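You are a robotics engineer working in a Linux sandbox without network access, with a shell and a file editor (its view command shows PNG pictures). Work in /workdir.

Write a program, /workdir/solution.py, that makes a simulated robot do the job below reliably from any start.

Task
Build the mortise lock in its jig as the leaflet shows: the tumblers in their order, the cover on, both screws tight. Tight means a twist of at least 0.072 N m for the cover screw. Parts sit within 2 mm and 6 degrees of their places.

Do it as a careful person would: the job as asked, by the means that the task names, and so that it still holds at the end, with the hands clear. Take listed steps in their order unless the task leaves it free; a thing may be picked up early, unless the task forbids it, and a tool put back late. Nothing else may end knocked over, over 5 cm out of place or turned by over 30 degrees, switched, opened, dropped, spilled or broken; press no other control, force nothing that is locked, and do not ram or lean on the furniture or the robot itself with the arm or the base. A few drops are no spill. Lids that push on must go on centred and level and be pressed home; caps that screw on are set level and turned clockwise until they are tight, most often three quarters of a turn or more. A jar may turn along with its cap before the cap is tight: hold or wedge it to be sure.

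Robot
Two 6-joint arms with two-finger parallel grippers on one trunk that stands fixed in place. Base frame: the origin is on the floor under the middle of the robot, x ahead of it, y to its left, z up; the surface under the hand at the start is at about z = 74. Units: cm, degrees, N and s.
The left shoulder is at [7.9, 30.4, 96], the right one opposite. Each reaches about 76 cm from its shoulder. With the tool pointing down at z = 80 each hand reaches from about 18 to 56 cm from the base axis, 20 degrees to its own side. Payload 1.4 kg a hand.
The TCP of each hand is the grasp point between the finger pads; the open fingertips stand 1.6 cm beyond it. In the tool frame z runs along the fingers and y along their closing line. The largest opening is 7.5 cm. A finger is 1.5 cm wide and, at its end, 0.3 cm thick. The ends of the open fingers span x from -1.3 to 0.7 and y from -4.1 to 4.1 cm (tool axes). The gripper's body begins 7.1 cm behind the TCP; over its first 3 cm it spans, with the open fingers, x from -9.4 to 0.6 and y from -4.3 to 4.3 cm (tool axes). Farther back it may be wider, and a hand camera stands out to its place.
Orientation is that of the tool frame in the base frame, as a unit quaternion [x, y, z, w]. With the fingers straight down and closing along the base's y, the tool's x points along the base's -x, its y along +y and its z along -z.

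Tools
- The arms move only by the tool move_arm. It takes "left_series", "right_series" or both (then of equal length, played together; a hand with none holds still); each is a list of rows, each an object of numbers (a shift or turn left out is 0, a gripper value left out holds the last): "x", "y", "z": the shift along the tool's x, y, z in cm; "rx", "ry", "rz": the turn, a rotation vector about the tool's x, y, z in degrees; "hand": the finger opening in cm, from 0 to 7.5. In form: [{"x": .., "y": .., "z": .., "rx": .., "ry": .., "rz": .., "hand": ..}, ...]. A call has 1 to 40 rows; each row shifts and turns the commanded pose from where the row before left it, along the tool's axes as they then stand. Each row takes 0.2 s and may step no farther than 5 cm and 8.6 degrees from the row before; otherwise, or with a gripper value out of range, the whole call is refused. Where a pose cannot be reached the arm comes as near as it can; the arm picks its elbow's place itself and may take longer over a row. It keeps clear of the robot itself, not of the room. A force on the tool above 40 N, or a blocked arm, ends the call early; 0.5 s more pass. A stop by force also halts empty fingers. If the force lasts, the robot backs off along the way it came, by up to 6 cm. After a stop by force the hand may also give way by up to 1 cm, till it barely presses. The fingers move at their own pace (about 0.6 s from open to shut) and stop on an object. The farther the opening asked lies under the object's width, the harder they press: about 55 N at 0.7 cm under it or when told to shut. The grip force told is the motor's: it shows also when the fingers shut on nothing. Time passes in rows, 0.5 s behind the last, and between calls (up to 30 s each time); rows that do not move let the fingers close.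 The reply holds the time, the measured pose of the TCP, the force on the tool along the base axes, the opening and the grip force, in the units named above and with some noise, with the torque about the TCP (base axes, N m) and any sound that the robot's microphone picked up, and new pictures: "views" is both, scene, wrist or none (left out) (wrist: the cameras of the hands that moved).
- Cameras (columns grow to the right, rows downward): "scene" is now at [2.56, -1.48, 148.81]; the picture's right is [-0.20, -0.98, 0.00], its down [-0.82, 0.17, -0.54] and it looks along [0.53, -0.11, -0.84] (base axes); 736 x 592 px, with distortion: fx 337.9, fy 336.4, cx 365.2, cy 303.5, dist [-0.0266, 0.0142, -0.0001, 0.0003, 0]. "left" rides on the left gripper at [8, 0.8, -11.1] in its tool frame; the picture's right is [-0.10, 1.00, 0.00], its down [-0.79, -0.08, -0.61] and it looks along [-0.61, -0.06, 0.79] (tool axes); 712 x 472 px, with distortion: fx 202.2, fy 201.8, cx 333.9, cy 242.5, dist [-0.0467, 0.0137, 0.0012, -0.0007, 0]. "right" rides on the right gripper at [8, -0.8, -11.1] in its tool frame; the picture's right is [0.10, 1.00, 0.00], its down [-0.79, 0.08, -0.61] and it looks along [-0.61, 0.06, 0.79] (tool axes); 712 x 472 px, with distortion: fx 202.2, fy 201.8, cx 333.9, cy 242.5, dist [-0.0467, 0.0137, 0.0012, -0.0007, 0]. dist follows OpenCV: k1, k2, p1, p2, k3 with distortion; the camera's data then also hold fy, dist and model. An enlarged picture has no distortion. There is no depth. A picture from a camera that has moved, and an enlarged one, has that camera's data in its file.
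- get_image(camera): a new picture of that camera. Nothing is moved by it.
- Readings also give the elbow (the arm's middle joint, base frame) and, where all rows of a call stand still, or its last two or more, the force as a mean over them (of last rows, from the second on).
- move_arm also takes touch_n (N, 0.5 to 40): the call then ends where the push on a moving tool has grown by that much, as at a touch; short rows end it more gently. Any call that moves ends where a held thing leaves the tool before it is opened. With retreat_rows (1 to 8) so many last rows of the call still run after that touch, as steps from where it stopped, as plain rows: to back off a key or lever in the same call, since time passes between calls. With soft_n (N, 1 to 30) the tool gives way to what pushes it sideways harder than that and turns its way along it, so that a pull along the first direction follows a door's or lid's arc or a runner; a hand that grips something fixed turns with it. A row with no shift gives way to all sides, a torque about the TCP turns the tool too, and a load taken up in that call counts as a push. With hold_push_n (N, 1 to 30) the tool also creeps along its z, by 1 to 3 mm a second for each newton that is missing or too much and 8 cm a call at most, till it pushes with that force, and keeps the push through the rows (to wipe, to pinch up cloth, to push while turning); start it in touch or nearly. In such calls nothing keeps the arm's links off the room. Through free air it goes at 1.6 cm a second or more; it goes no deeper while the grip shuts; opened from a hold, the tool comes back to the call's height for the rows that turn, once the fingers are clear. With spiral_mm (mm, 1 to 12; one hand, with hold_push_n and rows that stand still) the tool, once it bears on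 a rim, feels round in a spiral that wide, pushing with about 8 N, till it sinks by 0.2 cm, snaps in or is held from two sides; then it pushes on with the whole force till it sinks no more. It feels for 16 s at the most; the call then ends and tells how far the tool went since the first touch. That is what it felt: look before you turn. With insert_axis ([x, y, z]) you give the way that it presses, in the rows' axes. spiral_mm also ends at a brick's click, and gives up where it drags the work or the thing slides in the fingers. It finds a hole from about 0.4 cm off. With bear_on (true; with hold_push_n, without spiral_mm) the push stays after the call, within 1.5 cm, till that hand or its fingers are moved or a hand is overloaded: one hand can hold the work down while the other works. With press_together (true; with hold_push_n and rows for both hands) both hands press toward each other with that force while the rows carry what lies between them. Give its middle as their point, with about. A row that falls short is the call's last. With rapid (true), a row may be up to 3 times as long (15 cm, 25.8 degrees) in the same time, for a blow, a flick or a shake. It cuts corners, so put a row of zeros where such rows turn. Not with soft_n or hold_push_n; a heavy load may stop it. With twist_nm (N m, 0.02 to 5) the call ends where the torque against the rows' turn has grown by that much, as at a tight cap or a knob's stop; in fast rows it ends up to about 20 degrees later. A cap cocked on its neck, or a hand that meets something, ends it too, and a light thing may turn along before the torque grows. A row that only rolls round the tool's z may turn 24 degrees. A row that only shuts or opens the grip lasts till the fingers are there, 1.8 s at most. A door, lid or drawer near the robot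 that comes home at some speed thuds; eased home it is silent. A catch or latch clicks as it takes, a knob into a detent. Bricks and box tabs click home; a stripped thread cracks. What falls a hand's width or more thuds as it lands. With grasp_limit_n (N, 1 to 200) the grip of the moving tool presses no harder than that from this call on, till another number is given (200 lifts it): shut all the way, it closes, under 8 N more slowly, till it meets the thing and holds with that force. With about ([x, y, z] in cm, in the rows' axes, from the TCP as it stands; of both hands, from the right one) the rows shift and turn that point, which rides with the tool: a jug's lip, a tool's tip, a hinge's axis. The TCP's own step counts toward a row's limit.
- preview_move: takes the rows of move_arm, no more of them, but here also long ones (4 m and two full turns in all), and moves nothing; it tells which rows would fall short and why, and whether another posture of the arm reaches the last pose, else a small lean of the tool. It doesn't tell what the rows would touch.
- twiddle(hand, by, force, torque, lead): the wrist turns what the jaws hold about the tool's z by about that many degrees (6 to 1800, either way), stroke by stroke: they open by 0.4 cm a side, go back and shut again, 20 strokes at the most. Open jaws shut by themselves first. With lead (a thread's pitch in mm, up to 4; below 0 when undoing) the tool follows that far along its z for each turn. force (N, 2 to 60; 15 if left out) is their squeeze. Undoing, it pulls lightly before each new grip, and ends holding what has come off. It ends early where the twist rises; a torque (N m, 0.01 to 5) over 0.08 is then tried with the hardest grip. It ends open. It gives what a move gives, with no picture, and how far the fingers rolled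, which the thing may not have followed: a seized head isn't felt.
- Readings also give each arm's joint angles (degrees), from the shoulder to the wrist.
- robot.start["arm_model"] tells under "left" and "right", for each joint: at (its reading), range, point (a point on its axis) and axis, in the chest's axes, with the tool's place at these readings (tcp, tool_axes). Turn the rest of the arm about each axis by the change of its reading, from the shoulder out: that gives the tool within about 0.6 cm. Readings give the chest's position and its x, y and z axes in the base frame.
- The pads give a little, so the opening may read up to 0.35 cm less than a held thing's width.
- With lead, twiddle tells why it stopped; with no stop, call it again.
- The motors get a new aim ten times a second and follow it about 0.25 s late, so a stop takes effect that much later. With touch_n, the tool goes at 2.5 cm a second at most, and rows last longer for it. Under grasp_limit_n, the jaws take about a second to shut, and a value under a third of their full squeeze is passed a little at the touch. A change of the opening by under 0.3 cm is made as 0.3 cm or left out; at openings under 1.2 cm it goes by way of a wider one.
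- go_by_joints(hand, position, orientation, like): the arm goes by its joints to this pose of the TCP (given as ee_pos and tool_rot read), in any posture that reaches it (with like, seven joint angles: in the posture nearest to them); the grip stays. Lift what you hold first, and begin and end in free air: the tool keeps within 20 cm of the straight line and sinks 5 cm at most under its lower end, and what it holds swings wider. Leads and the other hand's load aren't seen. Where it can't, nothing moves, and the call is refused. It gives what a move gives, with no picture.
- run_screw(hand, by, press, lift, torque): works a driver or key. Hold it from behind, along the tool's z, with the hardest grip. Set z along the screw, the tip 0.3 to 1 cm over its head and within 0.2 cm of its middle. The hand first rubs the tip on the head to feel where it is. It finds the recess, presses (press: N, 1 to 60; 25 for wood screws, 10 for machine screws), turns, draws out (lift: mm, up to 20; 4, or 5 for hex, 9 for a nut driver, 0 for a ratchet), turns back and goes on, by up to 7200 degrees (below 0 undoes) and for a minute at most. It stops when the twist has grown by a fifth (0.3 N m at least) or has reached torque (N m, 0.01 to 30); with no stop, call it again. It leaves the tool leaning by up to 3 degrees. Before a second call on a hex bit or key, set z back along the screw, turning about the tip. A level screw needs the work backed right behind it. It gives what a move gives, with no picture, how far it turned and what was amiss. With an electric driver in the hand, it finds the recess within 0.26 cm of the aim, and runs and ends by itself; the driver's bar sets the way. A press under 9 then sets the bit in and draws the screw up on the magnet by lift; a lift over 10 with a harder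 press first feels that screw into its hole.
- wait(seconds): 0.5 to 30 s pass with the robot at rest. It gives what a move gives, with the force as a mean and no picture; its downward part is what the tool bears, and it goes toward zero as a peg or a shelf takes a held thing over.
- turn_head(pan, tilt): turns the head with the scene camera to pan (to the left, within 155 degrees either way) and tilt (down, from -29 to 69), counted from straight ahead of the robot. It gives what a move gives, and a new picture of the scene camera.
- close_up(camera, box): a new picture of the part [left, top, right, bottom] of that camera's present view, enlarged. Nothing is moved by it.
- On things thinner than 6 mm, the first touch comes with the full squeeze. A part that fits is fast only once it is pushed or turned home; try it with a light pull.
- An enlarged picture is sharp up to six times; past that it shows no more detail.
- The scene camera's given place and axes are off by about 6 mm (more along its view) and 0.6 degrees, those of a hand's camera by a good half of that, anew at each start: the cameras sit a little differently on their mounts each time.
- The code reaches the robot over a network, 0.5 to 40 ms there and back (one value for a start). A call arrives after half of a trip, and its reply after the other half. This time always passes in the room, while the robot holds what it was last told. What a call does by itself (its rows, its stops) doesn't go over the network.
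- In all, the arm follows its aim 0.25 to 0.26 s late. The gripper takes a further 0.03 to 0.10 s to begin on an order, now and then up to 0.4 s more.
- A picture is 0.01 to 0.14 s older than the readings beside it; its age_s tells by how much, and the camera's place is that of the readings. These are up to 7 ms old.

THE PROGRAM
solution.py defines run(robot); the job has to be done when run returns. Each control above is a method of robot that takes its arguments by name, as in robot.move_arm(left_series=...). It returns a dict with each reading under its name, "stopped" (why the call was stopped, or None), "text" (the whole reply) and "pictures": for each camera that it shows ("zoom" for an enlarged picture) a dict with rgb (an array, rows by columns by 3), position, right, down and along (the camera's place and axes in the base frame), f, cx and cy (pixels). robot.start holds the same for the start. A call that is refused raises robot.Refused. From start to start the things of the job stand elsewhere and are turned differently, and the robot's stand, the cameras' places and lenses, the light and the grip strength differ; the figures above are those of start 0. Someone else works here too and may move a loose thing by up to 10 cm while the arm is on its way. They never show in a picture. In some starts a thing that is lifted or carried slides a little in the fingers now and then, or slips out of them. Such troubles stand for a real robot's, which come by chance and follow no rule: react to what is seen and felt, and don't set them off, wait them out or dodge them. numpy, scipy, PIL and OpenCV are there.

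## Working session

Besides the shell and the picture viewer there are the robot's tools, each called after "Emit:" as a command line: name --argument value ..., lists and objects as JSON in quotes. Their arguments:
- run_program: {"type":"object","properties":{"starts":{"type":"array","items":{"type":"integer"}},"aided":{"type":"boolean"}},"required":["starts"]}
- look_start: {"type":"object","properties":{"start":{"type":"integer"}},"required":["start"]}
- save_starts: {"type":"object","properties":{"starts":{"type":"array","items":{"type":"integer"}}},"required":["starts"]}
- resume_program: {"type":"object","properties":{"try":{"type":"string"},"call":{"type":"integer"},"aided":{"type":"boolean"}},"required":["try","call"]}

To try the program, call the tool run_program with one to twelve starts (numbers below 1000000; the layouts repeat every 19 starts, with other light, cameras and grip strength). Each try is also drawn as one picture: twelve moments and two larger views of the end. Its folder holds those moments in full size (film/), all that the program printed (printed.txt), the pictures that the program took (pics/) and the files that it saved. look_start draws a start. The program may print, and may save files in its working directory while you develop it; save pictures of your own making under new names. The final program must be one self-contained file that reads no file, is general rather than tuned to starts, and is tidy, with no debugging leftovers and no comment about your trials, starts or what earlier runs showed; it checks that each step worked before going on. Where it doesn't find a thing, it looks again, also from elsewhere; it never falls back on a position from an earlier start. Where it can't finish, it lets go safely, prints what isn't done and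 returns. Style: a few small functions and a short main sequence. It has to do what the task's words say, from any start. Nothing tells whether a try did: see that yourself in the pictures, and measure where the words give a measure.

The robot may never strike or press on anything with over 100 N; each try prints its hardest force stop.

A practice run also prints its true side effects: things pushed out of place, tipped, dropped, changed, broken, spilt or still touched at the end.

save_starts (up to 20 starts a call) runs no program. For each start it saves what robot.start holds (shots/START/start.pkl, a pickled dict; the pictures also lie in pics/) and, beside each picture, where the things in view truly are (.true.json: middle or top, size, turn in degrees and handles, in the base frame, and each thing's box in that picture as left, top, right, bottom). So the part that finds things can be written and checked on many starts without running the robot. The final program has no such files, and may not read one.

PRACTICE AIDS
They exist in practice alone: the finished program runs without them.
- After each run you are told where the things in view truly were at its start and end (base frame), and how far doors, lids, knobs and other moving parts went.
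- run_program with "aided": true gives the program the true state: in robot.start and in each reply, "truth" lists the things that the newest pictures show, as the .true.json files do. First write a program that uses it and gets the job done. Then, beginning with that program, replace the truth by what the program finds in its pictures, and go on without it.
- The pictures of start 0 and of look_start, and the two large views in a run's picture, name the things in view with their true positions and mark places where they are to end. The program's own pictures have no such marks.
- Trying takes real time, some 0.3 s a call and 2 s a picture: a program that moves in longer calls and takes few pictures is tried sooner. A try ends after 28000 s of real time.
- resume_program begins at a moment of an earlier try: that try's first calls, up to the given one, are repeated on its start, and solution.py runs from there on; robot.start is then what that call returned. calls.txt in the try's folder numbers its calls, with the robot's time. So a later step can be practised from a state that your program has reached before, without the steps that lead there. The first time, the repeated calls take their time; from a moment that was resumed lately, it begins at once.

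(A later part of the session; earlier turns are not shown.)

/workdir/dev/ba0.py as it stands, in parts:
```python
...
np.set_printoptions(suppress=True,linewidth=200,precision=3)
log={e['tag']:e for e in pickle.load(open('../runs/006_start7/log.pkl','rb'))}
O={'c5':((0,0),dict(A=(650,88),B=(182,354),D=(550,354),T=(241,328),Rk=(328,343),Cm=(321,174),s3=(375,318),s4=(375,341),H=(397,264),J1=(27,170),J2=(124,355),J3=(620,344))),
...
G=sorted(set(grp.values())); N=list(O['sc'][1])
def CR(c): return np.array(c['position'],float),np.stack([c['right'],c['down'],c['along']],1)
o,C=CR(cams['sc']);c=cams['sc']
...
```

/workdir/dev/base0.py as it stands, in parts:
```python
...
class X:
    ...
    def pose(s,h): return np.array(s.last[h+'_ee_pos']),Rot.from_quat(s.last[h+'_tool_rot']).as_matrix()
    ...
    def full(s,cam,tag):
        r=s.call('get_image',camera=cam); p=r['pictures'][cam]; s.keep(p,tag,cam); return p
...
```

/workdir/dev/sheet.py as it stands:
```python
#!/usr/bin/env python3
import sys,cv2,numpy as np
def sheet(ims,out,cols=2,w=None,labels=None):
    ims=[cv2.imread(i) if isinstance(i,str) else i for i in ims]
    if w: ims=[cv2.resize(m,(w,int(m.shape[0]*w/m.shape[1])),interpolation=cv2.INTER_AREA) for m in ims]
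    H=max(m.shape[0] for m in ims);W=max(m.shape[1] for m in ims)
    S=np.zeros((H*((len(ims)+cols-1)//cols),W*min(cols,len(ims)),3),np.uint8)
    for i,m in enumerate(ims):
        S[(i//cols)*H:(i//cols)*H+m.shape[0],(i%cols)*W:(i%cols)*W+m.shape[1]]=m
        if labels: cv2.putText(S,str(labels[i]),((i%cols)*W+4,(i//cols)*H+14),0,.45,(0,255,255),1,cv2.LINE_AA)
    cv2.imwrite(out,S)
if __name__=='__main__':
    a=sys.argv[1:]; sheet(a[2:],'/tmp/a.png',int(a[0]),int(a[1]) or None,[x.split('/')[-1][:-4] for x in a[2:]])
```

```bash
cd /workdir/dev; cat > v_geom.py <<'EOF'
import cv2
import numpy as np
from scipy.spatial import ConvexHull
from scipy.spatial.transform import Rotation


# ---------------------------------------------------------------- poses (4 x 4 matrices, cm and degrees)

def shift(x=0.0, y=0.0, z=0.0):
    T = np.eye(4)
    T[:3, 3] = x, y, z
    return T


def turn(x=0.0, y=0.0, z=0.0):
    T = np.eye(4)
    T[:3, :3] = cv2.Rodrigues(np.radians([x, y, z]).astype(float))[0]
    return T


def inv(T):
    U = np.eye(4)
    U[:3, :3] = T[:3, :3].T
    U[:3, 3] = -T[:3, :3].T @ T[:3, 3]
    return U


def apply(T, points):
    return np.asarray(points, float) @ T[:3, :3].T + T[:3, 3]


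def rotvec(T):
    return Rotation.from_matrix(T[:3, :3]).as_rotvec(degrees=True)


def as_pose(six):
    return shift(*six[:3]) @ turn(*six[3:])


def as_six(T):
    return np.r_[T[:3, 3], rotvec(T)]


def yaw_of(T):
    return np.degrees(np.arctan2(T[1, 0] - T[0, 1], T[0, 0] + T[1, 1]))


def wrap(angle):
    return (angle + 180) % 360 - 180


def norm(v):
    return float(np.linalg.norm(v))


# ---------------------------------------------------------------- shapes made of convex pieces

def box(x0, x1, y0, y1, z0, z1):
    return np.array([(x, y, z) for x in (x0, x1) for y in (y0, y1) for z in (z0, z1)], float)


def lathe(x, y, *rings, sides=24):
    """Upright round body through rings given as (radius, z)."""
    a = np.arange(sides) * 2 * np.pi / sides
    return np.vstack([np.c_[x + r * np.cos(a), y + r * np.sin(a), np.full(sides, z)] for r, z in rings])


def disc(x, y, r, z0, z1, sides=24):
    return lathe(x, y, (r, z0), (r, z1), sides=sides)


def rod(*rings, sides=16):
    """Round body along x through rings given as (radius, x)."""
    return lathe(0, 0, *rings, sides=sides)[:, [2, 0, 1]]


def plate(outline, z0, z1):
    return np.array([(x, y, z) for x, y in outline for z in (z0, z1)], float)


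def hull(points):
    """Face planes of a convex piece, and its edges with the normals to either side."""
    h = ConvexHull(points)
    ends, normals = [], []
    for i, (corners, others) in enumerate(zip(h.simplices, h.neighbors)):
        for k, j in enumerate(others):
            if i < j and h.equations[i, :3] @ h.equations[j, :3] < 0.9999:
                ends.append(np.delete(corners, k))
                normals.append((h.equations[i, :3], h.equations[j, :3]))
    return np.unique(h.equations.round(6), axis=0), np.array(ends), np.array(normals)


def ray_span(planes, points, eye):
    """The stretch of each sight line, from the point (0) to the eye (1), that lies inside a convex piece."""
    height = points @ planes[:, :3].T + planes[:, 3]
    slope = planes[:, :3] @ eye + planes[:, 3] - height
    t = -height / np.where(np.abs(slope) < 1e-9, 1e-9, slope)
    return np.where(slope < 0, t, 0).max(1).clip(0), np.where(slope >= 0, t, 1).min(1).clip(None, 1)


class Shape:
    """A rigid thing. Each piece is a cloud of corner points, or a tuple of such a cloud and the holes in it."""

    def __init__(self, *pieces):
        self.pieces, self.clouds = [], []
        corners, ends, normals, hollow = [], [], [], []
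        for piece in pieces:
            clouds = piece if isinstance(piece, tuple) else (piece,)
            self.clouds.append(clouds)
            self.pieces.append([])
            for k, cloud in enumerate(clouds):
                planes, e, n = hull(cloud)
                self.pieces[-1].append(planes)
                ends.append(e + sum(map(len, corners)))
                normals.append(n)
                hollow += [k > 0] * len(e)
                corners.append(cloud)
        self.corners, self.ends, self.normals = np.vstack(corners), np.vstack(ends), np.vstack(normals)
        self.hollow = np.array(hollow)
        self.crease = (self.normals[:, 0] * self.normals[:, 1]).sum(1) < 0.85
        self.middle = (self.corners.min(0) + self.corners.max(0)) / 2
        self.radius = np.linalg.norm(self.corners - self.middle, axis=1).max()

    def hides(self, points, eye, slack=0.03):
        """Which points (in the shape's frame) the shape hides from the eye."""
        hidden = np.zeros(len(points), bool)
        sight = eye - points
        reach = np.linalg.norm(sight, axis=1)
        sight /= reach[:, None]
        for (body, *holes), (cloud, *_) in zip(self.pieces, self.clouds):
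            middle = cloud.mean(0)
            near = np.linalg.norm(np.cross(middle - points, sight), axis=1) < np.linalg.norm(cloud - middle, axis=1).max()
            i = np.flatnonzero(near & ~hidden)
            if len(i):
                a, b = ray_span(body, points[i], eye)
                inside = (b - a).clip(0)
                for hole in holes:
                    c, d = ray_span(hole, points[i], eye)
                    inside -= (np.minimum(b, d) - np.maximum(a, c)).clip(0)
                hidden[i] = inside * reach[i] > slack
        return hidden

    def samples(self, eye, spacing):
        """Places on the edges that face the eye: corner numbers and the fraction between them."""
        a, b = self.corners[self.ends[:, 0]], self.corners[self.ends[:, 1]]
        facing = np.einsum('ekj,ej->ek', self.normals, eye - a) > 0
        shown = np.where(self.hollow, self.crease, (facing[:, 0] != facing[:, 1]) | self.crease & facing[:, 0])
        total = np.r_[0, np.cumsum(np.linalg.norm(b - a, axis=1) * shown)]
        along = np.arange(spacing / 2, total[-1], spacing)
        e = np.searchsorted(total, along) - 1
        return self.ends[e], ((along - total[e]) / (total[e + 1] - total[e]))[:, None]

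    def edges(self, eye, spacing):
        """Visible edge points and their directions."""
        ends, t = self.samples(eye, spacing)
        a, b = self.corners[ends[:, 0]], self.corners[ends[:, 1]]
        points = a + t * (b - a)
        seen = ~self.hides(points, eye)
        return points[seen], ((b - a) / np.linalg.norm(b - a, axis=1)[:, None])[seen]


# ---------------------------------------------------------------- pictures and edge fitting

class View:
    """An undistorted picture with its camera's pose."""

    def __init__(self, picture, pose=None):
        self.rgb = np.ascontiguousarray(picture['rgb'])
        self.f, self.centre = picture['f'], np.array([picture['cx'], picture['cy']])
        self.size = np.array(self.rgb.shape[1::-1])
        self.pose = camera_pose(picture) if pose is None else pose
        self.smooth = cv2.GaussianBlur(np.sqrt(self.rgb.astype(np.float32) + 12) * 16, (0, 0), 0.9)

    def pixels(self, points):
        v = apply(inv(self.pose), points)
        return v[..., :2] / np.maximum(v[..., 2:], 0.1) * self.f + self.centre

    def sight(self, pixels):
        flat = (np.asarray(pixels, float) - self.centre) / self.f
        return np.concatenate([flat, np.ones_like(flat[..., :1])], -1) @ self.pose[:3, :3].T

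    def on_level(self, pixels, z):
        ray = self.sight(pixels)
        return self.pose[:3, 3] + ray * (z - self.pose[2, 3]) / ray[..., 2:]

    def holds(self, pixels, margin=3):
        return ((pixels > margin) & (pixels < self.size - 1 - margin)).all(-1)

    def scale(self, point):
        """Pixels per cm at a point."""
        return self.f / max(apply(inv(self.pose), point)[2], 1.0)

    def steps(self, pixels, normals, reach):
        """Strength of the colour step at each whole offset along the normals."""
        offsets = np.arange(-reach - 1, reach + 2)
        line = pixels[:, None] + offsets[None, :, None] * normals[:, None]
        across = normals[:, None, ::-1] * [1, -1]
        profile = sum(cv2.remap(self.smooth, (line + k * across).astype(np.float32), None, cv2.INTER_LINEAR,
                                borderMode=cv2.BORDER_REPLICATE) for k in (-2, 0, 2)) / 3
        return np.linalg.norm(profile[:, 2:] - profile[:, :-2], axis=2) / 2


def camera_pose(picture):
    T = shift(*picture['position'])
    T[:3, :3] = Rotation.from_matrix(np.c_[picture['right'], picture['down'], picture['along']]).as_matrix()
    return T


def image_normals(view, points, directions):
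    pixels = view.pixels(points)
    tangent = view.pixels(points + 0.01 * directions) - pixels
    return pixels, tangent[:, ::-1] * [1, -1] / (np.linalg.norm(tangent, axis=1)[:, None] + 1e-9)


def match_edges(view, pixels, normals, spread):
    """Offset of the likeliest picture edge from each model edge point, and a weight for it."""
    reach = int(2.5 * spread + 2)
    step = view.steps(pixels, normals, reach)
    left, mid, right = step[:, :-2], step[:, 1:-1], step[:, 2:]
    peak = (mid >= left) & (mid > right)
    offset = np.arange(1 - reach, reach) + (0.5 * (right - left) / np.maximum(2 * mid - left - right, 1e-6)).clip(-1, 1)
    score = peak * mid ** 2 / (mid ** 2 + 25) * mid ** 0.25 / 2 * np.exp(-0.5 * (offset / spread) ** 2)
    best = score.argmax(1)
    rows = np.arange(len(best))
    return offset[rows, best], score[rows, best]
EOF
cat > tools.py <<'EOF'
import pickle,json,glob,os,sys,time
from v_geom import *
from sheet import sheet
np.set_printoptions(suppress=True,linewidth=200,precision=3)
def rd(n): return glob.glob('/workdir/runs/%03d_*'%n)[0]
def load(n):
    d=rd(n); out={}
    for e in pickle.load(open(d+'/log.pkl','rb')):
        p=dict(e['pic']); p['rgb']=cv2.imread(d+'/p_%s.png'%e['tag'])[...,::-1]; v=View(p); v.e=e; out[e['tag']]=v
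    return out
def loadpic(f):
    p=json.load(open(f+'.json')); p['rgb']=cv2.imread(f+'.png')[...,::-1]; return View(p)
def rectify(v,T,z,x0,x1,y0,y1,s,grid=1):
    xs=np.arange(x1,x0,-1/s);ys=np.arange(y1,y0,-1/s)
    P=np.stack(np.broadcast_arrays(xs[:,None],ys[None],z),-1)
    im=cv2.remap(v.rgb,v.pixels(apply(T,P)).astype(np.float32),None,cv2.INTER_CUBIC)[...,::-1].copy()
    o=im.copy()
    for x in np.arange(np.ceil(x0/grid)*grid,x1,grid):
        r=int(round((x1-x)*s));cv2.line(o,(0,r),(im.shape[1],r),(0,255,255),1);cv2.putText(im,'%g'%round(x,2),(0,r-2),0,.4,(0,0,255),1)
    for y in np.arange(np.ceil(y0/grid)*grid,y1,grid):
        c=int(round((y1-y)*s));cv2.line(o,(c,0),(c,im.shape[0]),(0,255,255),1);cv2.putText(im,'%g'%round(y,2),(c+2,10),0,.4,(0,0,255),1)
    return cv2.addWeighted(im,.75,o,.25,0)
def overlay(v,items,up=1,crop=None,sp=3):
    im=v.rgb[...,::-1].copy()
    if up!=1: im=cv2.resize(im,None,fx=up,fy=up,interpolation=cv2.INTER_CUBIC)
    allp=[]
    for k,(S,T) in enumerate(items):
        eye=apply(inv(T),v.pose[:3,3]); P,_=S.edges(eye,sp/up/v.scale(apply(T,S.middle))); px=v.pixels(apply(T,P)); px=px[v.holds(px,0)]; allp.append(px)
        q=np.round((px+.5)*up-.5).astype(int); im[q[:,1],q[:,0]]=[(0,0,255),(0,255,255),(255,0,255),(0,255,0)][k%4]
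    if crop is not None and len(allp[0]):
        a=(np.maximum(allp[0].min(0)-crop,0)*up).astype(int);b=((allp[0].max(0)+crop)*up).astype(int); im=im[a[1]:b[1],a[0]:b[0]]
    return im
EOF
cat > t1.py <<'EOF'
from tools import *
V=load(6);D=pickle.load(open('ba0.pkl','rb'))
for k,v in V.items():
    if k[0]=='c' and k[-1] in D:
        d=D[k[-1]]; v.pose=shift(*(v.pose[:3,3]+d[:3]))@turn(*d[3:])@shift(*-v.pose[:3,3])@v.pose
T=shift(50.4,-5,0)
a=rectify(V['c5'],T,75.35,-6,6,-10,10,65);b=rectify(V['c5'],T,76.7,-6,6,-10,10,65)
sheet([a,b],'/tmp/a.png',1)
EOF
python3 t1.py
```

```text
(no output)
```

View /tmp/a.png

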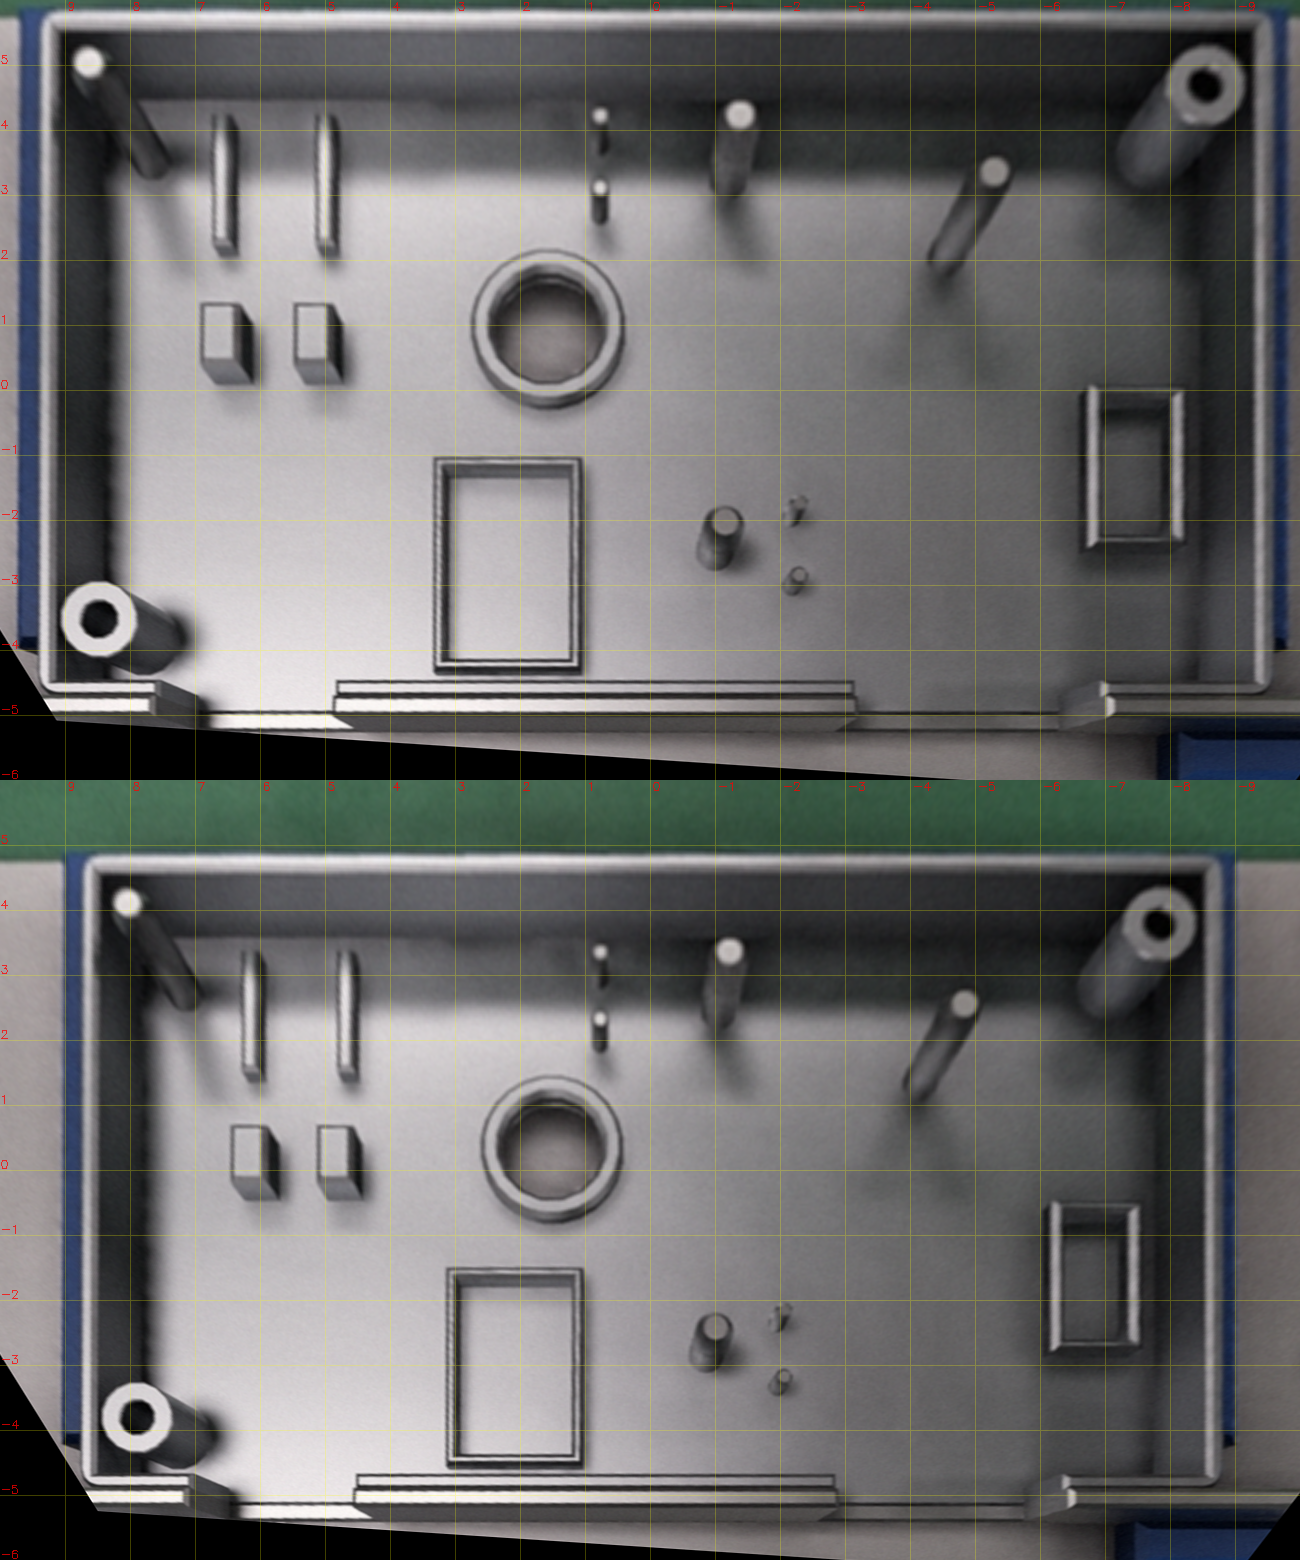

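```bash
cd /workdir/dev; cat > refine.py <<'EOF'
from tools import *
def corners_of(pieces): return np.vstack([c for p in pieces for c in (p if isinstance(p,tuple) else (p,))])
def refine(build,par,free,groups,spreads,prior=(2,5),psig=.3,verbose=True,mask=None,spacing=5,fixed=()):
    """groups: list of [T(object in view base), [views]]; refines T's and par in place"""
    p0={k:par[k] for k in free}; T0=[g[0].copy() for g in groups]; n=len(free)
    for spread in spreads:
        S=Shape(*build(par)); dV=[]
        for k in free:
            q=dict(par);q[k]+=1e-3; dV.append((corners_of(build(q))-S.corners)/1e-3)
        dV=np.array(dV).reshape(n,len(S.corners),3)
        rows=[];rs=[];ws=[]
        for gi,(T,views) in enumerate(groups):
            for v in views:
                eye=apply(inv(T),v.pose[:3,3]); e,t=S.samples(eye,spacing/v.scale(apply(T,S.middle)))
                a,b=S.corners[e[:,0]],S.corners[e[:,1]];P=a+t*(b-a);W=apply(T,P)
                ok=v.holds(v.pixels(W),6)
                if mask: ok&=~mask(v,W)
                ok[ok]&=~S.hides(P[ok],eye)
                if ok.sum()<3: continue
                e,t,P,W,d=e[ok],t[ok],P[ok],W[ok],((b-a)/np.linalg.norm(b-a,axis=1)[:,None])[ok]
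                px,nr=image_normals(v,W,d@T[:3,:3].T); off,w=match_edges(v,px,nr,spread)
                G=np.stack([((v.pixels(W+1e-3*T[:3,k])-px)*nr).sum(1)/1e-3 for k in range(3)],1)
                J=np.zeros((len(P),n+6*len(groups)))
                J[:,:n]=np.einsum('pk,npk->pn',G,dV[:,e[:,0]]*(1-t)+dV[:,e[:,1]]*t)
                J[:,n+6*gi:n+6*gi+6]=np.c_[G,np.cross(P,G)*np.pi/180]
                rows.append(J);rs.append(off);ws.append(w)
        J=np.vstack(rows);r=np.concatenate(rs);w=np.concatenate(ws)
        lam=np.r_[np.full(n,1/psig**2),np.tile(np.repeat([1/prior[0]**2,1/prior[1]**2],3),len(groups))]*spread**2*4
        for gi in fixed: lam[n+6*gi:n+6*gi+6]=1e10
        cur=np.r_[[par[k]-p0[k] for k in free],np.concatenate([as_six(inv(a)@g[0]) for a,g in zip(T0,groups)])]
        x=np.zeros(len(lam))
        for it in range(4):
            ww=w/(1+((r-J@x)/(.5*spread+.3))**2); A=J.T@(J*ww[:,None])+np.diag(lam)
            x=np.linalg.solve(A,J.T@(ww*r)-lam*cur)
        for k,d in zip(free,x): par[k]+=d
        for gi,g in enumerate(groups): g[0]=g[0]@as_pose(x[n+6*gi:n+6*gi+6])
    sd=np.sqrt(np.diag(np.linalg.inv(A)))[:n]*2
    if verbose: print('n',len(r),'meanw %.3f'%w.mean(),'  '.join('%s=%.3f(%d)'%(k,par[k],1000*s) for k,s in zip(free,sd)))
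    return Shape(*build(par))
EOF
cat > case_fit.py <<'EOF'
from refine import *
from types import SimpleNamespace as NS
def frame(x,y,a,b,w,h,c):
    return (box(x-a-w,x+a+w,y-b-w,y+b+w,0,h),np.vstack([box(x-a,x+a,y-b,y+b,0,h-c*1.5),box(x-a-c,x+a+c,y-b-c,y+b+c,h,h)[::2]]))
def frame(x,y,a,b,w,h,c):
    return (box(x-a-w,x+a+w,y-b-w,y+b+w,0,h),box(x-a,x+a,y-b,y+b,0,h))
def pin(x,y,r,h,rt,c): return lathe(x,y,(r,0),(r,h-c),(rt,h),sides=16)
def build(q):
    p=NS(**q);H=p.H;t=p.t
    P=[box(4.9-t,4.9,-8.8,8.8,0,H),box(-4.9,4.9,8.8-t,8.8,0,H),box(-4.9,4.9,-8.8,t-8.8,0,H),box(-4.9,4.9,-8.8,8.8,-.15,0)]
    for y0,y1,e0,e1 in((-8.8,p.d0,-p.fl,p.d0),(p.d1,p.l0,p.d1,p.l0),(p.l1,8.8,p.l1,p.fl)):
        P+=[box(-4.9,t-4.9,y0,y1,0,H),box(p.fx,-4.9,e0,e1,-.15,p.FH)]
    P+=[frame(p.mx,p.my,p.ma,p.mb,p.mw,p.mh,0),frame(p.sx,p.sy,p.sa,p.sb,p.sw,p.sh,0)]
    P+=[(disc(p.hx,p.hy,p.hR,0,p.hh),disc(p.hx,p.hy,p.hr,0,p.hh))]
    for s in(-1,1):
        P+=[box(p.bx0,p.bx1,p.ly+s*p.by0,p.ly+s*p.by1,0,p.bh),box(p.rx0,p.rx1,p.ly+s*p.ry0,p.ly+s*p.ry1,0,p.rh)]
        P+=[(disc(s*p.ax,-s*p.ay,p.aR,0,H),disc(s*p.ax,-s*p.ay,p.ar,.5,H))]
    P+=[pin(p.Dx,p.Dy,p.Dr,p.Dh,p.Dt,p.Dc),pin(p.Tx,p.Ty,p.Tr,p.Th,p.Tt,p.Dc),pin(p.Rx,p.Ry,p.Rr,p.Rh,p.Rt,p.Rc),pin(p.Cx,p.Cy,p.Rr,p.Rh,p.Rt,p.Rc)]
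    P+=[pin(x,y,p.sr,p.ph,p.st,.1) for x,y in((p.s1x,p.s1y),(p.s2x,p.s1y),(p.s3x,p.s3y),(p.s4x,p.s3y))]
    return P
par=dict(H=1.6,t=.2,d0=-6.35,d1=-2.8,l0=4.55,l1=7.15,fl=11.8,fx=-5.2,FH=1.75,mx=-2.68,my=2.2,ma=1.42,mb=.95,mw=.2,mh=.35,sx=-1.2,sy=-7.4,sa=1.04,sb=.55,sw=.2,sh=.45,
hx=1.0,hy=1.55,hR=1.15,hr=.85,hh=.25,bx0=.15,bx1=1.05,ly=5.75,by0=.42,by1=.92,bh=.7,rx0=2.1,rx1=4.1,ry0=.63,ry1=.88,rh=.45,ax=3.85,ay=7.9,aR=.55,ar=.26,
Dx=3.55,Dy=7.78,Dr=.25,Dh=2.35,Dt=.17,Dc=.25,Tx=2.3,Ty=-4.65,Tr=.25,Th=2.2,Tt=.17,Rx=3.47,Ry=-1.2,Rr=.28,Rh=1.5,Rt=.2,Rc=.2,Cx=-2.37,Cy=-1.0,sr=.14,ph=.65,st=.1,s1x=-2.92,s2x=-1.8,s1y=-2.22,s3x=2.87,s4x=3.93,s3y=.78)
if __name__=='__main__':
    V=load(6);D=pickle.load(open('ba0.pkl','rb'));groups=[]
    for g in '0235':
        vs=[V[a+g] for a in('c','cl','cr')];d=D[g];o=vs[0].pose[:3,3]
        M=shift(*(o+d[:3]))@turn(*d[3:])@shift(*-o)
        groups.append([inv(M)@shift(50.4,-5,75.05)@turn(.7,0,0),vs])
    refine(build,par,[],groups,[8,6,5,4,3])
    S=refine(build,par,list(par),groups,[5,4,4,3,3,2,2,1.5,1.5,1.2,1.2])
    pickle.dump((par,[g[0] for g in groups]),open('case.pkl','wb'))
    sheet([overlay(groups[g][1][i],[(S,groups[g][0])]) for g,i in((3,0),(0,1),(0,2),(2,1))],'/tmp/a.png')
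EOF
time python3 case_fit.py
```

```text
n 18031 meanw 0.825 
n 18211 meanw 0.732 H=1.562(4)  t=0.243(1)  d0=-6.454(25)  d1=-2.907(15)  l0=4.543(19)  l1=7.052(11)  fl=11.670(71)  fx=-5.167(2)  FH=1.938(15)  mx=-2.691(2)  my=2.179(4)  ma=1.440(2)  mb=0.943(1)  mw=0.205(2)  mh=0.397(5)  sx=-1.185(4)  sy=-7.396(3)  sa=1.047(3)  sb=0.565(2)  sw=0.152(3)  sh=0.366(7)  hx=0.992(3)  hy=1.551(4)  hR=1.178(2)  hr=0.869(2)  hh=0.242(6)  bx0=0.203(4)  bx1=1.149(5)  ly=5.784(3)  by0=0.399(3)  by1=1.005(3)  bh=0.721(8)  rx0=2.207(8)  rx1=4.207(11)  ry0=0.663(3)  ry1=0.928(3)  rh=0.337(7)  ax=3.827(4)  ay=7.839(4)  aR=0.546(2)  ar=0.241(6)  Dx=3.701(9)  Dy=7.796(10)  Dr=0.298(4)  Dh=2.251(19)  Dt=0.198(12)  Dc=0.230(22)  Tx=2.230(4)  Ty=-4.633(3)  Tr=0.297(2)  Th=2.201(11)  Tt=0.186(4)  Rx=3.420(6)  Ry=-1.226(5)  Rr=0.298(2)  Rh=1.561(9)  Rt=0.188(3)  Rc=0.233(17)  Cx=-2.375(3)  Cy=-1.031(4)  sr=0.144(1)  ph=0.718(8)  st=0.091(3)  s1x=-2.910(4)  s2x=-1.824(4)  s1y=-2.233(4)  s3x=2.878(6)  s4x=3.959(7)  s3y=0.782(4)
real	0m4.504s
user	0m6.502s
sys	0m0.197s
```

View /tmp/a.png

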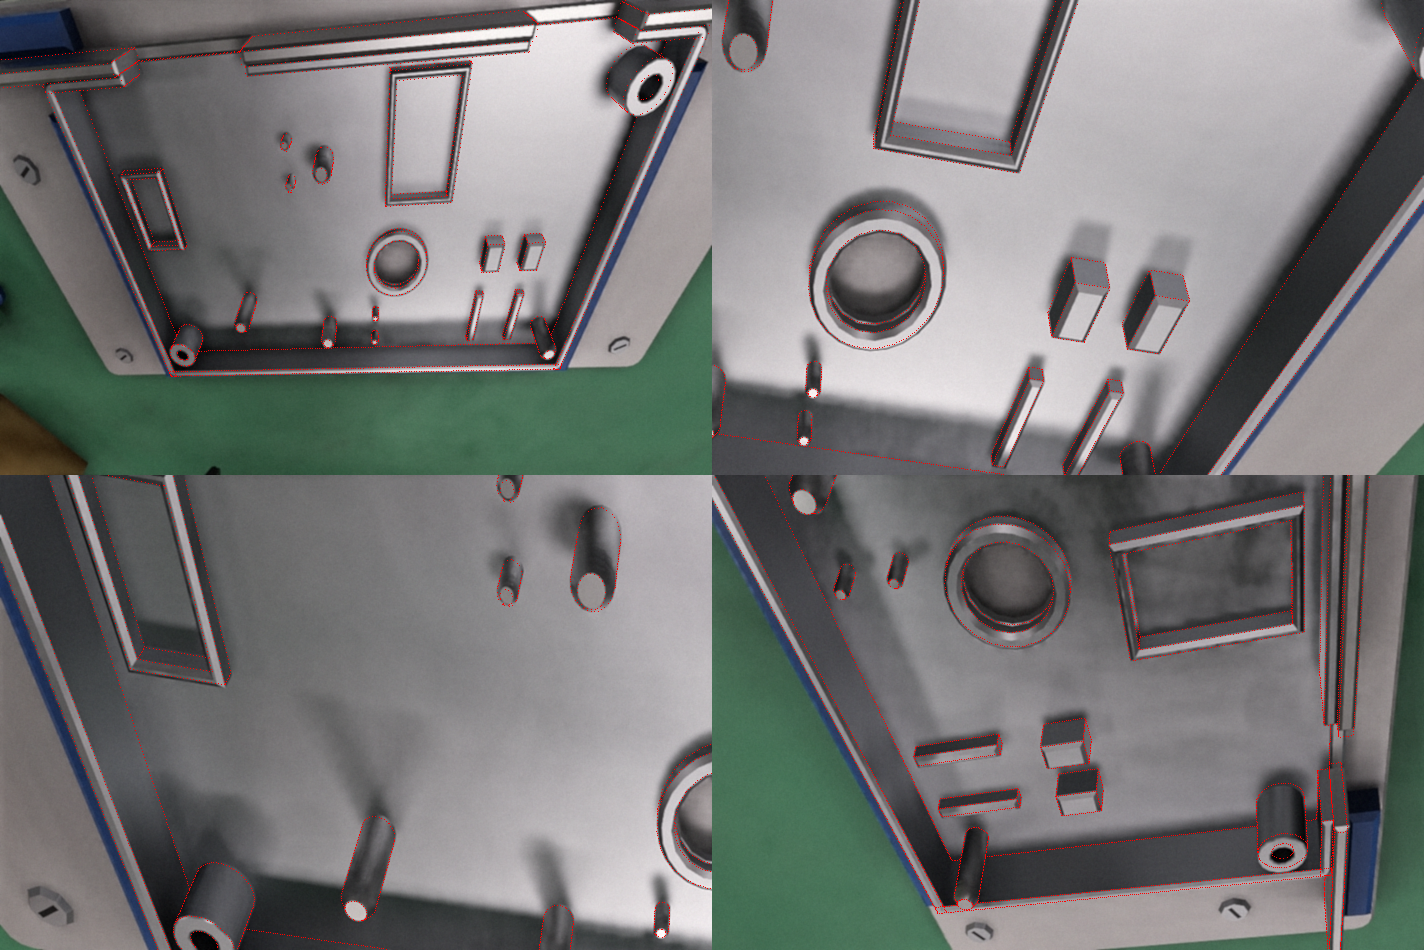

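```bash
cd /workdir/dev
cat > t_arm.py <<'EOF'
import pickle,time
DOWN=turn(y=180)
class Chain:
    def __init__(s,m,chest):
        k=[0,1,3,4,5,6]
        s.at,s.range,s.points,s.axes=(np.array(m[n],float)[k] for n in('at','range','point','axis'))
        s.points+=chest; s.axes/=np.linalg.norm(s.axes,axis=1)[:,None]
        s.tool=shift(*(np.array(m['tcp'])+chest)); s.tool[:3,:3]=Rotation.from_matrix(np.array(m['tool_axes']).T).as_matrix()
    def links(s,q):
        T=np.eye(4);out=[]
        for p,a,d in zip(s.points,s.axes,q-s.at):
            M=turn(*(a*d));M[:3,3]=p-M[:3,:3]@p;T=T@M;out.append(T)
        return np.array(out)
    def pose(s,q): return s.links(q)[-1]@s.tool
    def jac(s,q):
        L=s.links(q);T=L[-1]@s.tool
        a=np.einsum('nij,nj->ni',L[:,:3,:3],s.axes);p=np.einsum('nij,nj->ni',L[:,:3,:3],s.points)+L[:,:3,3]
        return T,np.vstack([np.cross(a,T[:3,3]-p).T*np.pi/180,a.T]),a,p
    def solve(s,T,q):
        w=np.array([1,1,1,.35,.35,.35])
        for i in range(40):
            U,J,_,_=s.jac(q);e=np.r_[T[:3,3]-U[:3,3],rotvec(T@inv(U))]*w;J=J*w[:,None]
            if norm(e)<.002: return q
            d=J.T@np.linalg.solve(J@J.T+1e-4*np.eye(6),e)
            q=np.clip(q+d*min(1,20/abs(d).max()),s.range[:,0]+1.5,s.range[:,1]-1.5)
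        return None
class Arm:
    def __init__(s,robot,side):
        s.robot,s.side=robot,side;s.chain=Chain(robot.start['arm_model'][side],np.array(robot.start['chest position']))
        s.note(robot.start);s.aim=s.T.copy()
    def note(s,r):
        s.r=r;s.T=shift(*r[s.side+'_ee_pos']);s.T[:3,:3]=Rotation.from_quat(r[s.side+'_tool_rot']).as_matrix()
        s.q=np.delete(r[s.side+'_joint angles'],2)
    def send(s,qs,**k):
        rows=[]
        for q in qs:
            T=s.chain.pose(q);rows.append(dict(zip(('x','y','z','rx','ry','rz'),map(float,as_six(inv(s.aim)@T)))));s.aim=T
        for i in range(0,len(rows),40): s.note(s.robot.move_arm(**{s.side+'_series':rows[i:i+40]},**k))
    def goto(s,T):
        q0=s.chain.solve(s.aim,s.q);q1=s.chain.solve(T,s.q)
        if q1 is None: return False
        Ts=[s.chain.pose(q0+(q1-q0)*t) for t in np.linspace(0,1,9)]
        n=max(max(norm(a[:3,3]-b[:3,3])/4,norm(rotvec(inv(a)@b))/7) for a,b in zip(Ts,Ts[1:]))*8
        n=int(n*1.3)+2;t=np.arange(1,n+1)/n;t=.5*t+.5*t*t*(3-2*t)
        s.send([q0+(q1-q0)*u for u in t]+[q1]);return True
EOF
cat v_geom.py t_arm.py - > ../solution.py <<'EOF'
np.set_printoptions(suppress=True,linewidth=200,precision=2)
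def run(robot):
    rng=np.random.default_rng(0);rec=[]
    a=Arm(robot,'right');B=shift(50,-6,82)@turn(y=-25)@DOWN
    a.goto(shift(-8,-8,10)@B);a.goto(B)
    d=np.array([.3,.8,.7,.5,.3,.3])
    for m in('down2','down4','dither','dither1'):
        E=[];corr=np.zeros(3)
        for i in range(14):
            T=shift(*rng.uniform(-.25,.25,3))@B;q=a.chain.solve(T,a.q)
            if m.startswith('down'):
                up=a.chain.solve(shift(z=.8)@T,q)-q;s=np.where(up<0,1,-1);s[[0,4,5]]=1
                back=-s*np.maximum(abs(up),.2);n=int(m[-1])
                qs=[q+back-s*d]*2+[q+back*(1-k/n)+s*d for k in range(1,n+1)]+[q+s*d]*2
            elif m=='dither':
                qs=[q+d*amp*(-1)**k for k,amp in enumerate(np.linspace(1.5,.6,6)) for _ in(0,1)]+[q]
            else:
                qs=[q+d*amp*(-1)**k for k,amp in enumerate(np.linspace(2.2,.5,10))]+[q]
            a.send(qs);E.append((a.T[:3,3]-T[:3,3])*10);rec.append((m,q,a.chain.solve(a.T,a.q)))
        E=np.array(E);Q=np.array([r[2]-r[1] for r in rec[-14:]]);print(m,'mean',E.mean(0),'sd',E.std(0),'q',Q.mean(0),Q.std(0),a.r['clock'])
EOF
```

```text
(no output)
```

Emit:
run_program --starts '[7,10]'

```text
start 7: the program crashed; ended at 105 s after 45 calls; force stops 0; side effects: none; picture: runs/007_start7/film.png
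truly, at the start (base frame, cm): latch bolt middle [61.3, 26.9, 74.8], turned 165.0 degrees; bolt spring middle [48.0, 20.1, 75.1], turned -90.0 degrees; spindle follower middle [31.9, 24.2, 75.1], turned 69.0 degrees; return rocker middle [39.2, 42.2, 74.7], turned -121.0 degrees; throw cam middle [54.4, 38.9, 74.7], turned -45.0 degrees; clutch motor middle [30.0, 9.3, 74.7], turned 163.0 degrees; deadbolt middle [52.7, -26.9, 75.2], turned -170.0 degrees; brass tumbler middle [38.7, -31.5, 75.4], turned -90.0 degrees; black tumbler middle [38.7, -37.0, 75.4], turned -90.0 degrees; steel tumbler middle [38.7, -26.0, 75.4], turned -90.0 degrees; bolt switch middle [38.7, -48.6, 74.7], turned 166.0 degrees; mortise cover middle [36.9, -6.0, 76.2], turned 88.0 degrees; cover screw middle [48.4, -49.2, 74.3], turned 88.0 degrees; cover screw middle [51.5, -48.2, 74.3], turned -146.0 degrees; latch parts board middle [43.5, 22.5, 74.5], turned -90.0 degrees; bolt parts board middle [43.0, -33.0, 74.8], turned -90.0 degrees
truly, at the end (base frame, cm): latch bolt middle [61.3, 26.9, 74.8], turned 165.0 degrees; bolt spring middle [48.0, 20.1, 75.1], turned -90.0 degrees; spindle follower middle [31.9, 24.2, 75.1], turned 69.0 degrees; return rocker middle [39.2, 42.2, 74.7], turned -121.0 degrees; throw cam middle [54.4, 38.9, 74.7], turned -45.0 degrees; clutch motor middle [30.0, 9.3, 74.7], turned 163.0 degrees; deadbolt middle [52.7, -26.9, 75.2], turned -170.0 degrees; steel tumbler middle [38.7, -26.0, 75.4], turned -90.0 degrees; bolt switch middle [38.7, -48.6, 74.7], turned 166.0 degrees; mortise cover middle [36.9, -6.0, 76.2], turned 88.0 degrees; mortise case middle [50.4, -5.0, 76.0], turned -90.0 degrees; cover plate rest middle [36.7, -3.2, 74.7],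 turned -88.0 degrees; electric cross screwdriver shaft middle [62.8, -30.3, 79.5], turned to 0.0 degrees (shut 0.0, open 360.0); way bar (green end pushed in: it drives in; red: o middle [62.3, -30.5, 84.8], slid to 0.5 (shut -0.5, open 0.5); bolt parts board middle [43.0, -33.0, 74.8], turned -90.0 degrees; electric cross screwdriver middle [62.7, -30.4, 89.9], turned -71.0 degrees
truly, parts that move: electric cross screwdriver shaft turns from 0 (shut) to 360 (open) degrees: 0 at the start, 0 to 0 on the way, 0 at the end; way bar (green end pushed in: it drives in; red: o slides from -5 (shut) to 5 (open) mm: 5 at the start, 5 to 5 on the way, 5 at the end
down2 mean [-1.17  0.5  -0.98] sd [0.75 0.9  1.87] q [ 0.1  -0.11  0.44 -0.33 -0.04  0.07] [0.1  0.23 0.28 0.27 0.12 0.13] 30.7
down4 mean [-3.64  0.59 -1.71] sd [0.59 0.62 1.41] q [ 0.24 -0.15  0.59 -0.   -0.06  0.08] [0.09 0.19 0.28 0.25 0.12 0.12] 60.7
dither mean [-3.    0.36 -1.44] sd [0.51 0.62 1.24] q [ 0.16 -0.12  0.47  0.03 -0.12  0.07] [0.06 0.15 0.13 0.12 0.09 0.09] 104.9
Traceback (most recent call last):
  File "solution.py", line 289, in run
    a.send(qs);E.append((a.T[:3,3]-T[:3,3])*10);rec.append((m,q,a.chain.solve(a.T,a.q)))
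    ~~~~~~^^^^
  File "solution.py", line 263, in send
    for i in range(0,len(rows),40): s.note(s.robot.move_arm(**{s.side+'_series':rows[i:i+40]},**k))
                                           ~~~~~~~~~~~~~~~~^^^^^^^^^^^^^^^^^^^^^^^^^^^^^^^^^^^^^^^
Refused: row 2 steps farther than a row can; nothing moved

start 10: the program crashed; ended at 102 s after 45 calls; force stops 0; side effects: none; picture: runs/007_start10/film.png
truly, at the start (base frame, cm): latch bolt middle [50.2, 38.4, 75.0], turned 105.0 degrees; bolt spring middle [50.3, 22.9, 75.1], turned -99.0 degrees; spindle follower middle [38.2, 9.2, 75.1], turned 25.0 degrees; return rocker middle [37.1, 26.7, 75.2], turned -166.0 degrees; throw cam middle [63.9, 26.9, 74.7], turned -13.0 degrees; clutch motor middle [56.1, 19.0, 75.0], turned 118.0 degrees; deadbolt middle [37.2, -47.8, 75.1], turned -99.0 degrees; brass tumbler middle [44.4, -34.5, 75.4], turned -103.0 degrees; black tumbler middle [43.1, -39.9, 75.4], turned -103.0 degrees; steel tumbler middle [45.7, -29.2, 75.4], turned -103.0 degrees; bolt switch middle [32.8, -41.1, 74.7], turned 174.0 degrees; mortise cover middle [40.5, -10.3, 76.0], turned -73.0 degrees; cover screw middle [58.3, -38.1, 74.7], turned 2.0 degrees; cover screw middle [47.1, -44.1, 74.8], turned -51.0 degrees; bolt parts board middle [48.3, -37.0, 74.8], turned -103.0 degrees; cover plate rest middle [42.3, -3.2, 74.7], turned -97.0 degrees
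truly, at the end (base frame, cm): latch bolt middle [50.2, 38.4, 75.0], turned 105.0 degrees; bolt spring middle [50.3, 22.9, 75.1], turned -99.0 degrees; spindle follower middle [38.2, 9.2, 75.1], turned 25.0 degrees; return rocker middle [37.1, 26.7, 75.2], turned -166.0 degrees; throw cam middle [63.9, 26.9, 74.7], turned -13.0 degrees; clutch motor middle [56.1, 19.0, 75.0], turned 118.0 degrees; deadbolt middle [37.2, -47.8, 75.1], turned -99.0 degrees; brass tumbler middle [44.4, -34.5, 75.4], turned -103.0 degrees; steel tumbler middle [45.7, -29.2, 75.4], turned -103.0 degrees; mortise cover middle [40.5, -10.3, 76.0], turned -73.0 degrees; cover screw middle [58.3, -38.1, 74.7], turned 2.0 degrees; mortise case middle [55.3, -5.0, 76.0], turned -90.0 degrees; cover plate rest middle [42.3, -3.2, 74.7], turned -97.0 degrees; mortise lock leaflet middle [76.9, 1.5, 87.3], turned -94.0 degrees; bolt parts board middle [48.3, -37.0, 74.8], turned -103.0 degrees; latch parts board middle [46.2, 26.0, 74.5], turned -99.0 degrees
down2 mean [-1.29  1.1  -0.11] sd [1.01 0.8  2.34] q [ 0.15 -0.25  0.5  -0.39 -0.11  0.03] [0.12 0.27 0.37 0.28 0.13 0.13] 28.3
down4 mean [-3.49  1.12 -1.41] sd [0.99 0.76 1.25] q [ 0.27 -0.18  0.59 -0.09 -0.13  0.04] [0.11 0.17 0.38 0.36 0.13 0.17] 58.1
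dither mean [-3.    1.27 -0.54] sd [0.93 0.84 1.75] q [ 0.26 -0.16  0.34  0.12 -0.12 -0.03] [0.07 0.19 0.29 0.21 0.08 0.12] 102.4
Traceback (most recent call last):
  File "solution.py", line 289, in run
    a.send(qs);E.append((a.T[:3,3]-T[:3,3])*10);rec.append((m,q,a.chain.solve(a.T,a.q)))
    ~~~~~~^^^^
  File "solution.py", line 263, in send
    for i in range(0,len(rows),40): s.note(s.robot.move_arm(**{s.side+'_series':rows[i:i+40]},**k))
                                           ~~~~~~~~~~~~~~~~^^^^^^^^^^^^^^^^^^^^^^^^^^^^^^^^^^^^^^^
Refused: row 2 steps farther than a row can; nothing moved
```

```bash
cd /workdir/runs; ls -ld --time-style=full-iso 007* 008* ../solution.py; cat 007*/printed.txt 008*/printed.txt
```

```text
-rw-r--r-- 1 agent agent 12395 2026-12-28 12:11:16.881130743 +0000 ../solution.py
drwxr-xr-x 4 agent agent  4096 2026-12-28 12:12:45.604641165 +0000 007_start10
drwxr-xr-x 4 agent agent  4096 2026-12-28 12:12:46.876641226 +0000 007_start7
down2 mean [-1.29  1.1  -0.11] sd [1.01 0.8  2.34] q [ 0.15 -0.25  0.5  -0.39 -0.11  0.03] [0.12 0.27 0.37 0.28 0.13 0.13] 28.3
down4 mean [-3.49  1.12 -1.41] sd [0.99 0.76 1.25] q [ 0.27 -0.18  0.59 -0.09 -0.13  0.04] [0.11 0.17 0.38 0.36 0.13 0.17] 58.1
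dither mean [-3.    1.27 -0.54] sd [0.93 0.84 1.75] q [ 0.26 -0.16  0.34  0.12 -0.12 -0.03] [0.07 0.19 0.29 0.21 0.08 0.12] 102.4
Traceback (most recent call last):
  File "solution.py", line 289, in run
    a.send(qs);E.append((a.T[:3,3]-T[:3,3])*10);rec.append((m,q,a.chain.solve(a.T,a.q)))
    ~~~~~~^^^^
  File "solution.py", line 263, in send
    for i in range(0,len(rows),40): s.note(s.robot.move_arm(**{s.side+'_series':rows[i:i+40]},**k))
                                           ~~~~~~~~~~~~~~~~^^^^^^^^^^^^^^^^^^^^^^^^^^^^^^^^^^^^^^^
Refused: row 2 steps farther than a row can; nothing moved
down2 mean [-1.17  0.5  -0.98] sd [0.75 0.9  1.87] q [ 0.1  -0.11  0.44 -0.33 -0.04  0.07] [0.1  0.23 0.28 0.27 0.12 0.13] 30.7
down4 mean [-3.64  0.59 -1.71] sd [0.59 0.62 1.41] q [ 0.24 -0.15  0.59 -0.   -0.06  0.08] [0.09 0.19 0.28 0.25 0.12 0.12] 60.7
dither mean [-3.    0.36 -1.44] sd [0.51 0.62 1.24] q [ 0.16 -0.12  0.47  0.03 -0.12  0.07] [0.06 0.15 0.13 0.12 0.09 0.09] 104.9
Traceback (most recent call last):
  File "solution.py", line 289, in run
    a.send(qs);E.append((a.T[:3,3]-T[:3,3])*10);rec.append((m,q,a.chain.solve(a.T,a.q)))
    ~~~~~~^^^^
  File "solution.py", line 263, in send
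    for i in range(0,len(rows),40): s.note(s.robot.move_arm(**{s.side+'_series':rows[i:i+40]},**k))
                                           ~~~~~~~~~~~~~~~~^^^^^^^^^^^^^^^^^^^^^^^^^^^^^^^^^^^^^^^
Refused: row 2 steps farther than a row can; nothing movedls: cannot access '008*': No such file or directory
cat: '008*/printed.txt': No such file or directory
```

```bash
cd /workdir/dev; cat v_geom.py t_arm.py - > ../solution.py <<'EOF'
np.set_printoptions(suppress=True,linewidth=200,precision=2)
def run(robot):
    rng=np.random.default_rng(0);rec=[]
    a=Arm(robot,'right');B=shift(50,-6,82)@turn(y=-25)@DOWN
    a.goto(shift(-8,-8,10)@B);a.goto(B)
    d=np.array([.3,.8,.7,.5,.3,.3])
    def log(m,T,q): rec.append((m,T,q,a.T.copy(),a.chain.solve(a.T,a.q),a.r['clock']))
    for m in('same','rand','dsame','drand','slow'):
        for i in range(10):
            T=shift(*rng.uniform(-.25,.25,3)*(m[-4:]!='same'))@B;q=a.chain.solve(T,a.q)
            if m[0]!='d':
                up=a.chain.solve(shift(z=1.2)@T,q)-q;s=np.where(up<0,1,-1);s[[0,4,5]]=1
                back=-s*np.maximum(abs(up),.5);n=8 if m=='slow' else 3
                qs=[q+back-s*d]*2+[q+back*(1-k/n)+s*d for k in range(1,n+1)]+[q+s*d]*1
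            else:
                qs=[q+d*amp*(-1)**k for k,amp in enumerate(np.linspace(2.0,.5,10))]+[q]
            a.send(qs);log(m,T,q)
            if i<3:
                for k in range(2): a.note(robot.wait(seconds=.5));log('  w',T,q)
    pickle.dump(rec,open('rec.pkl','wb'))
EOF
```

```text
(no output)
```

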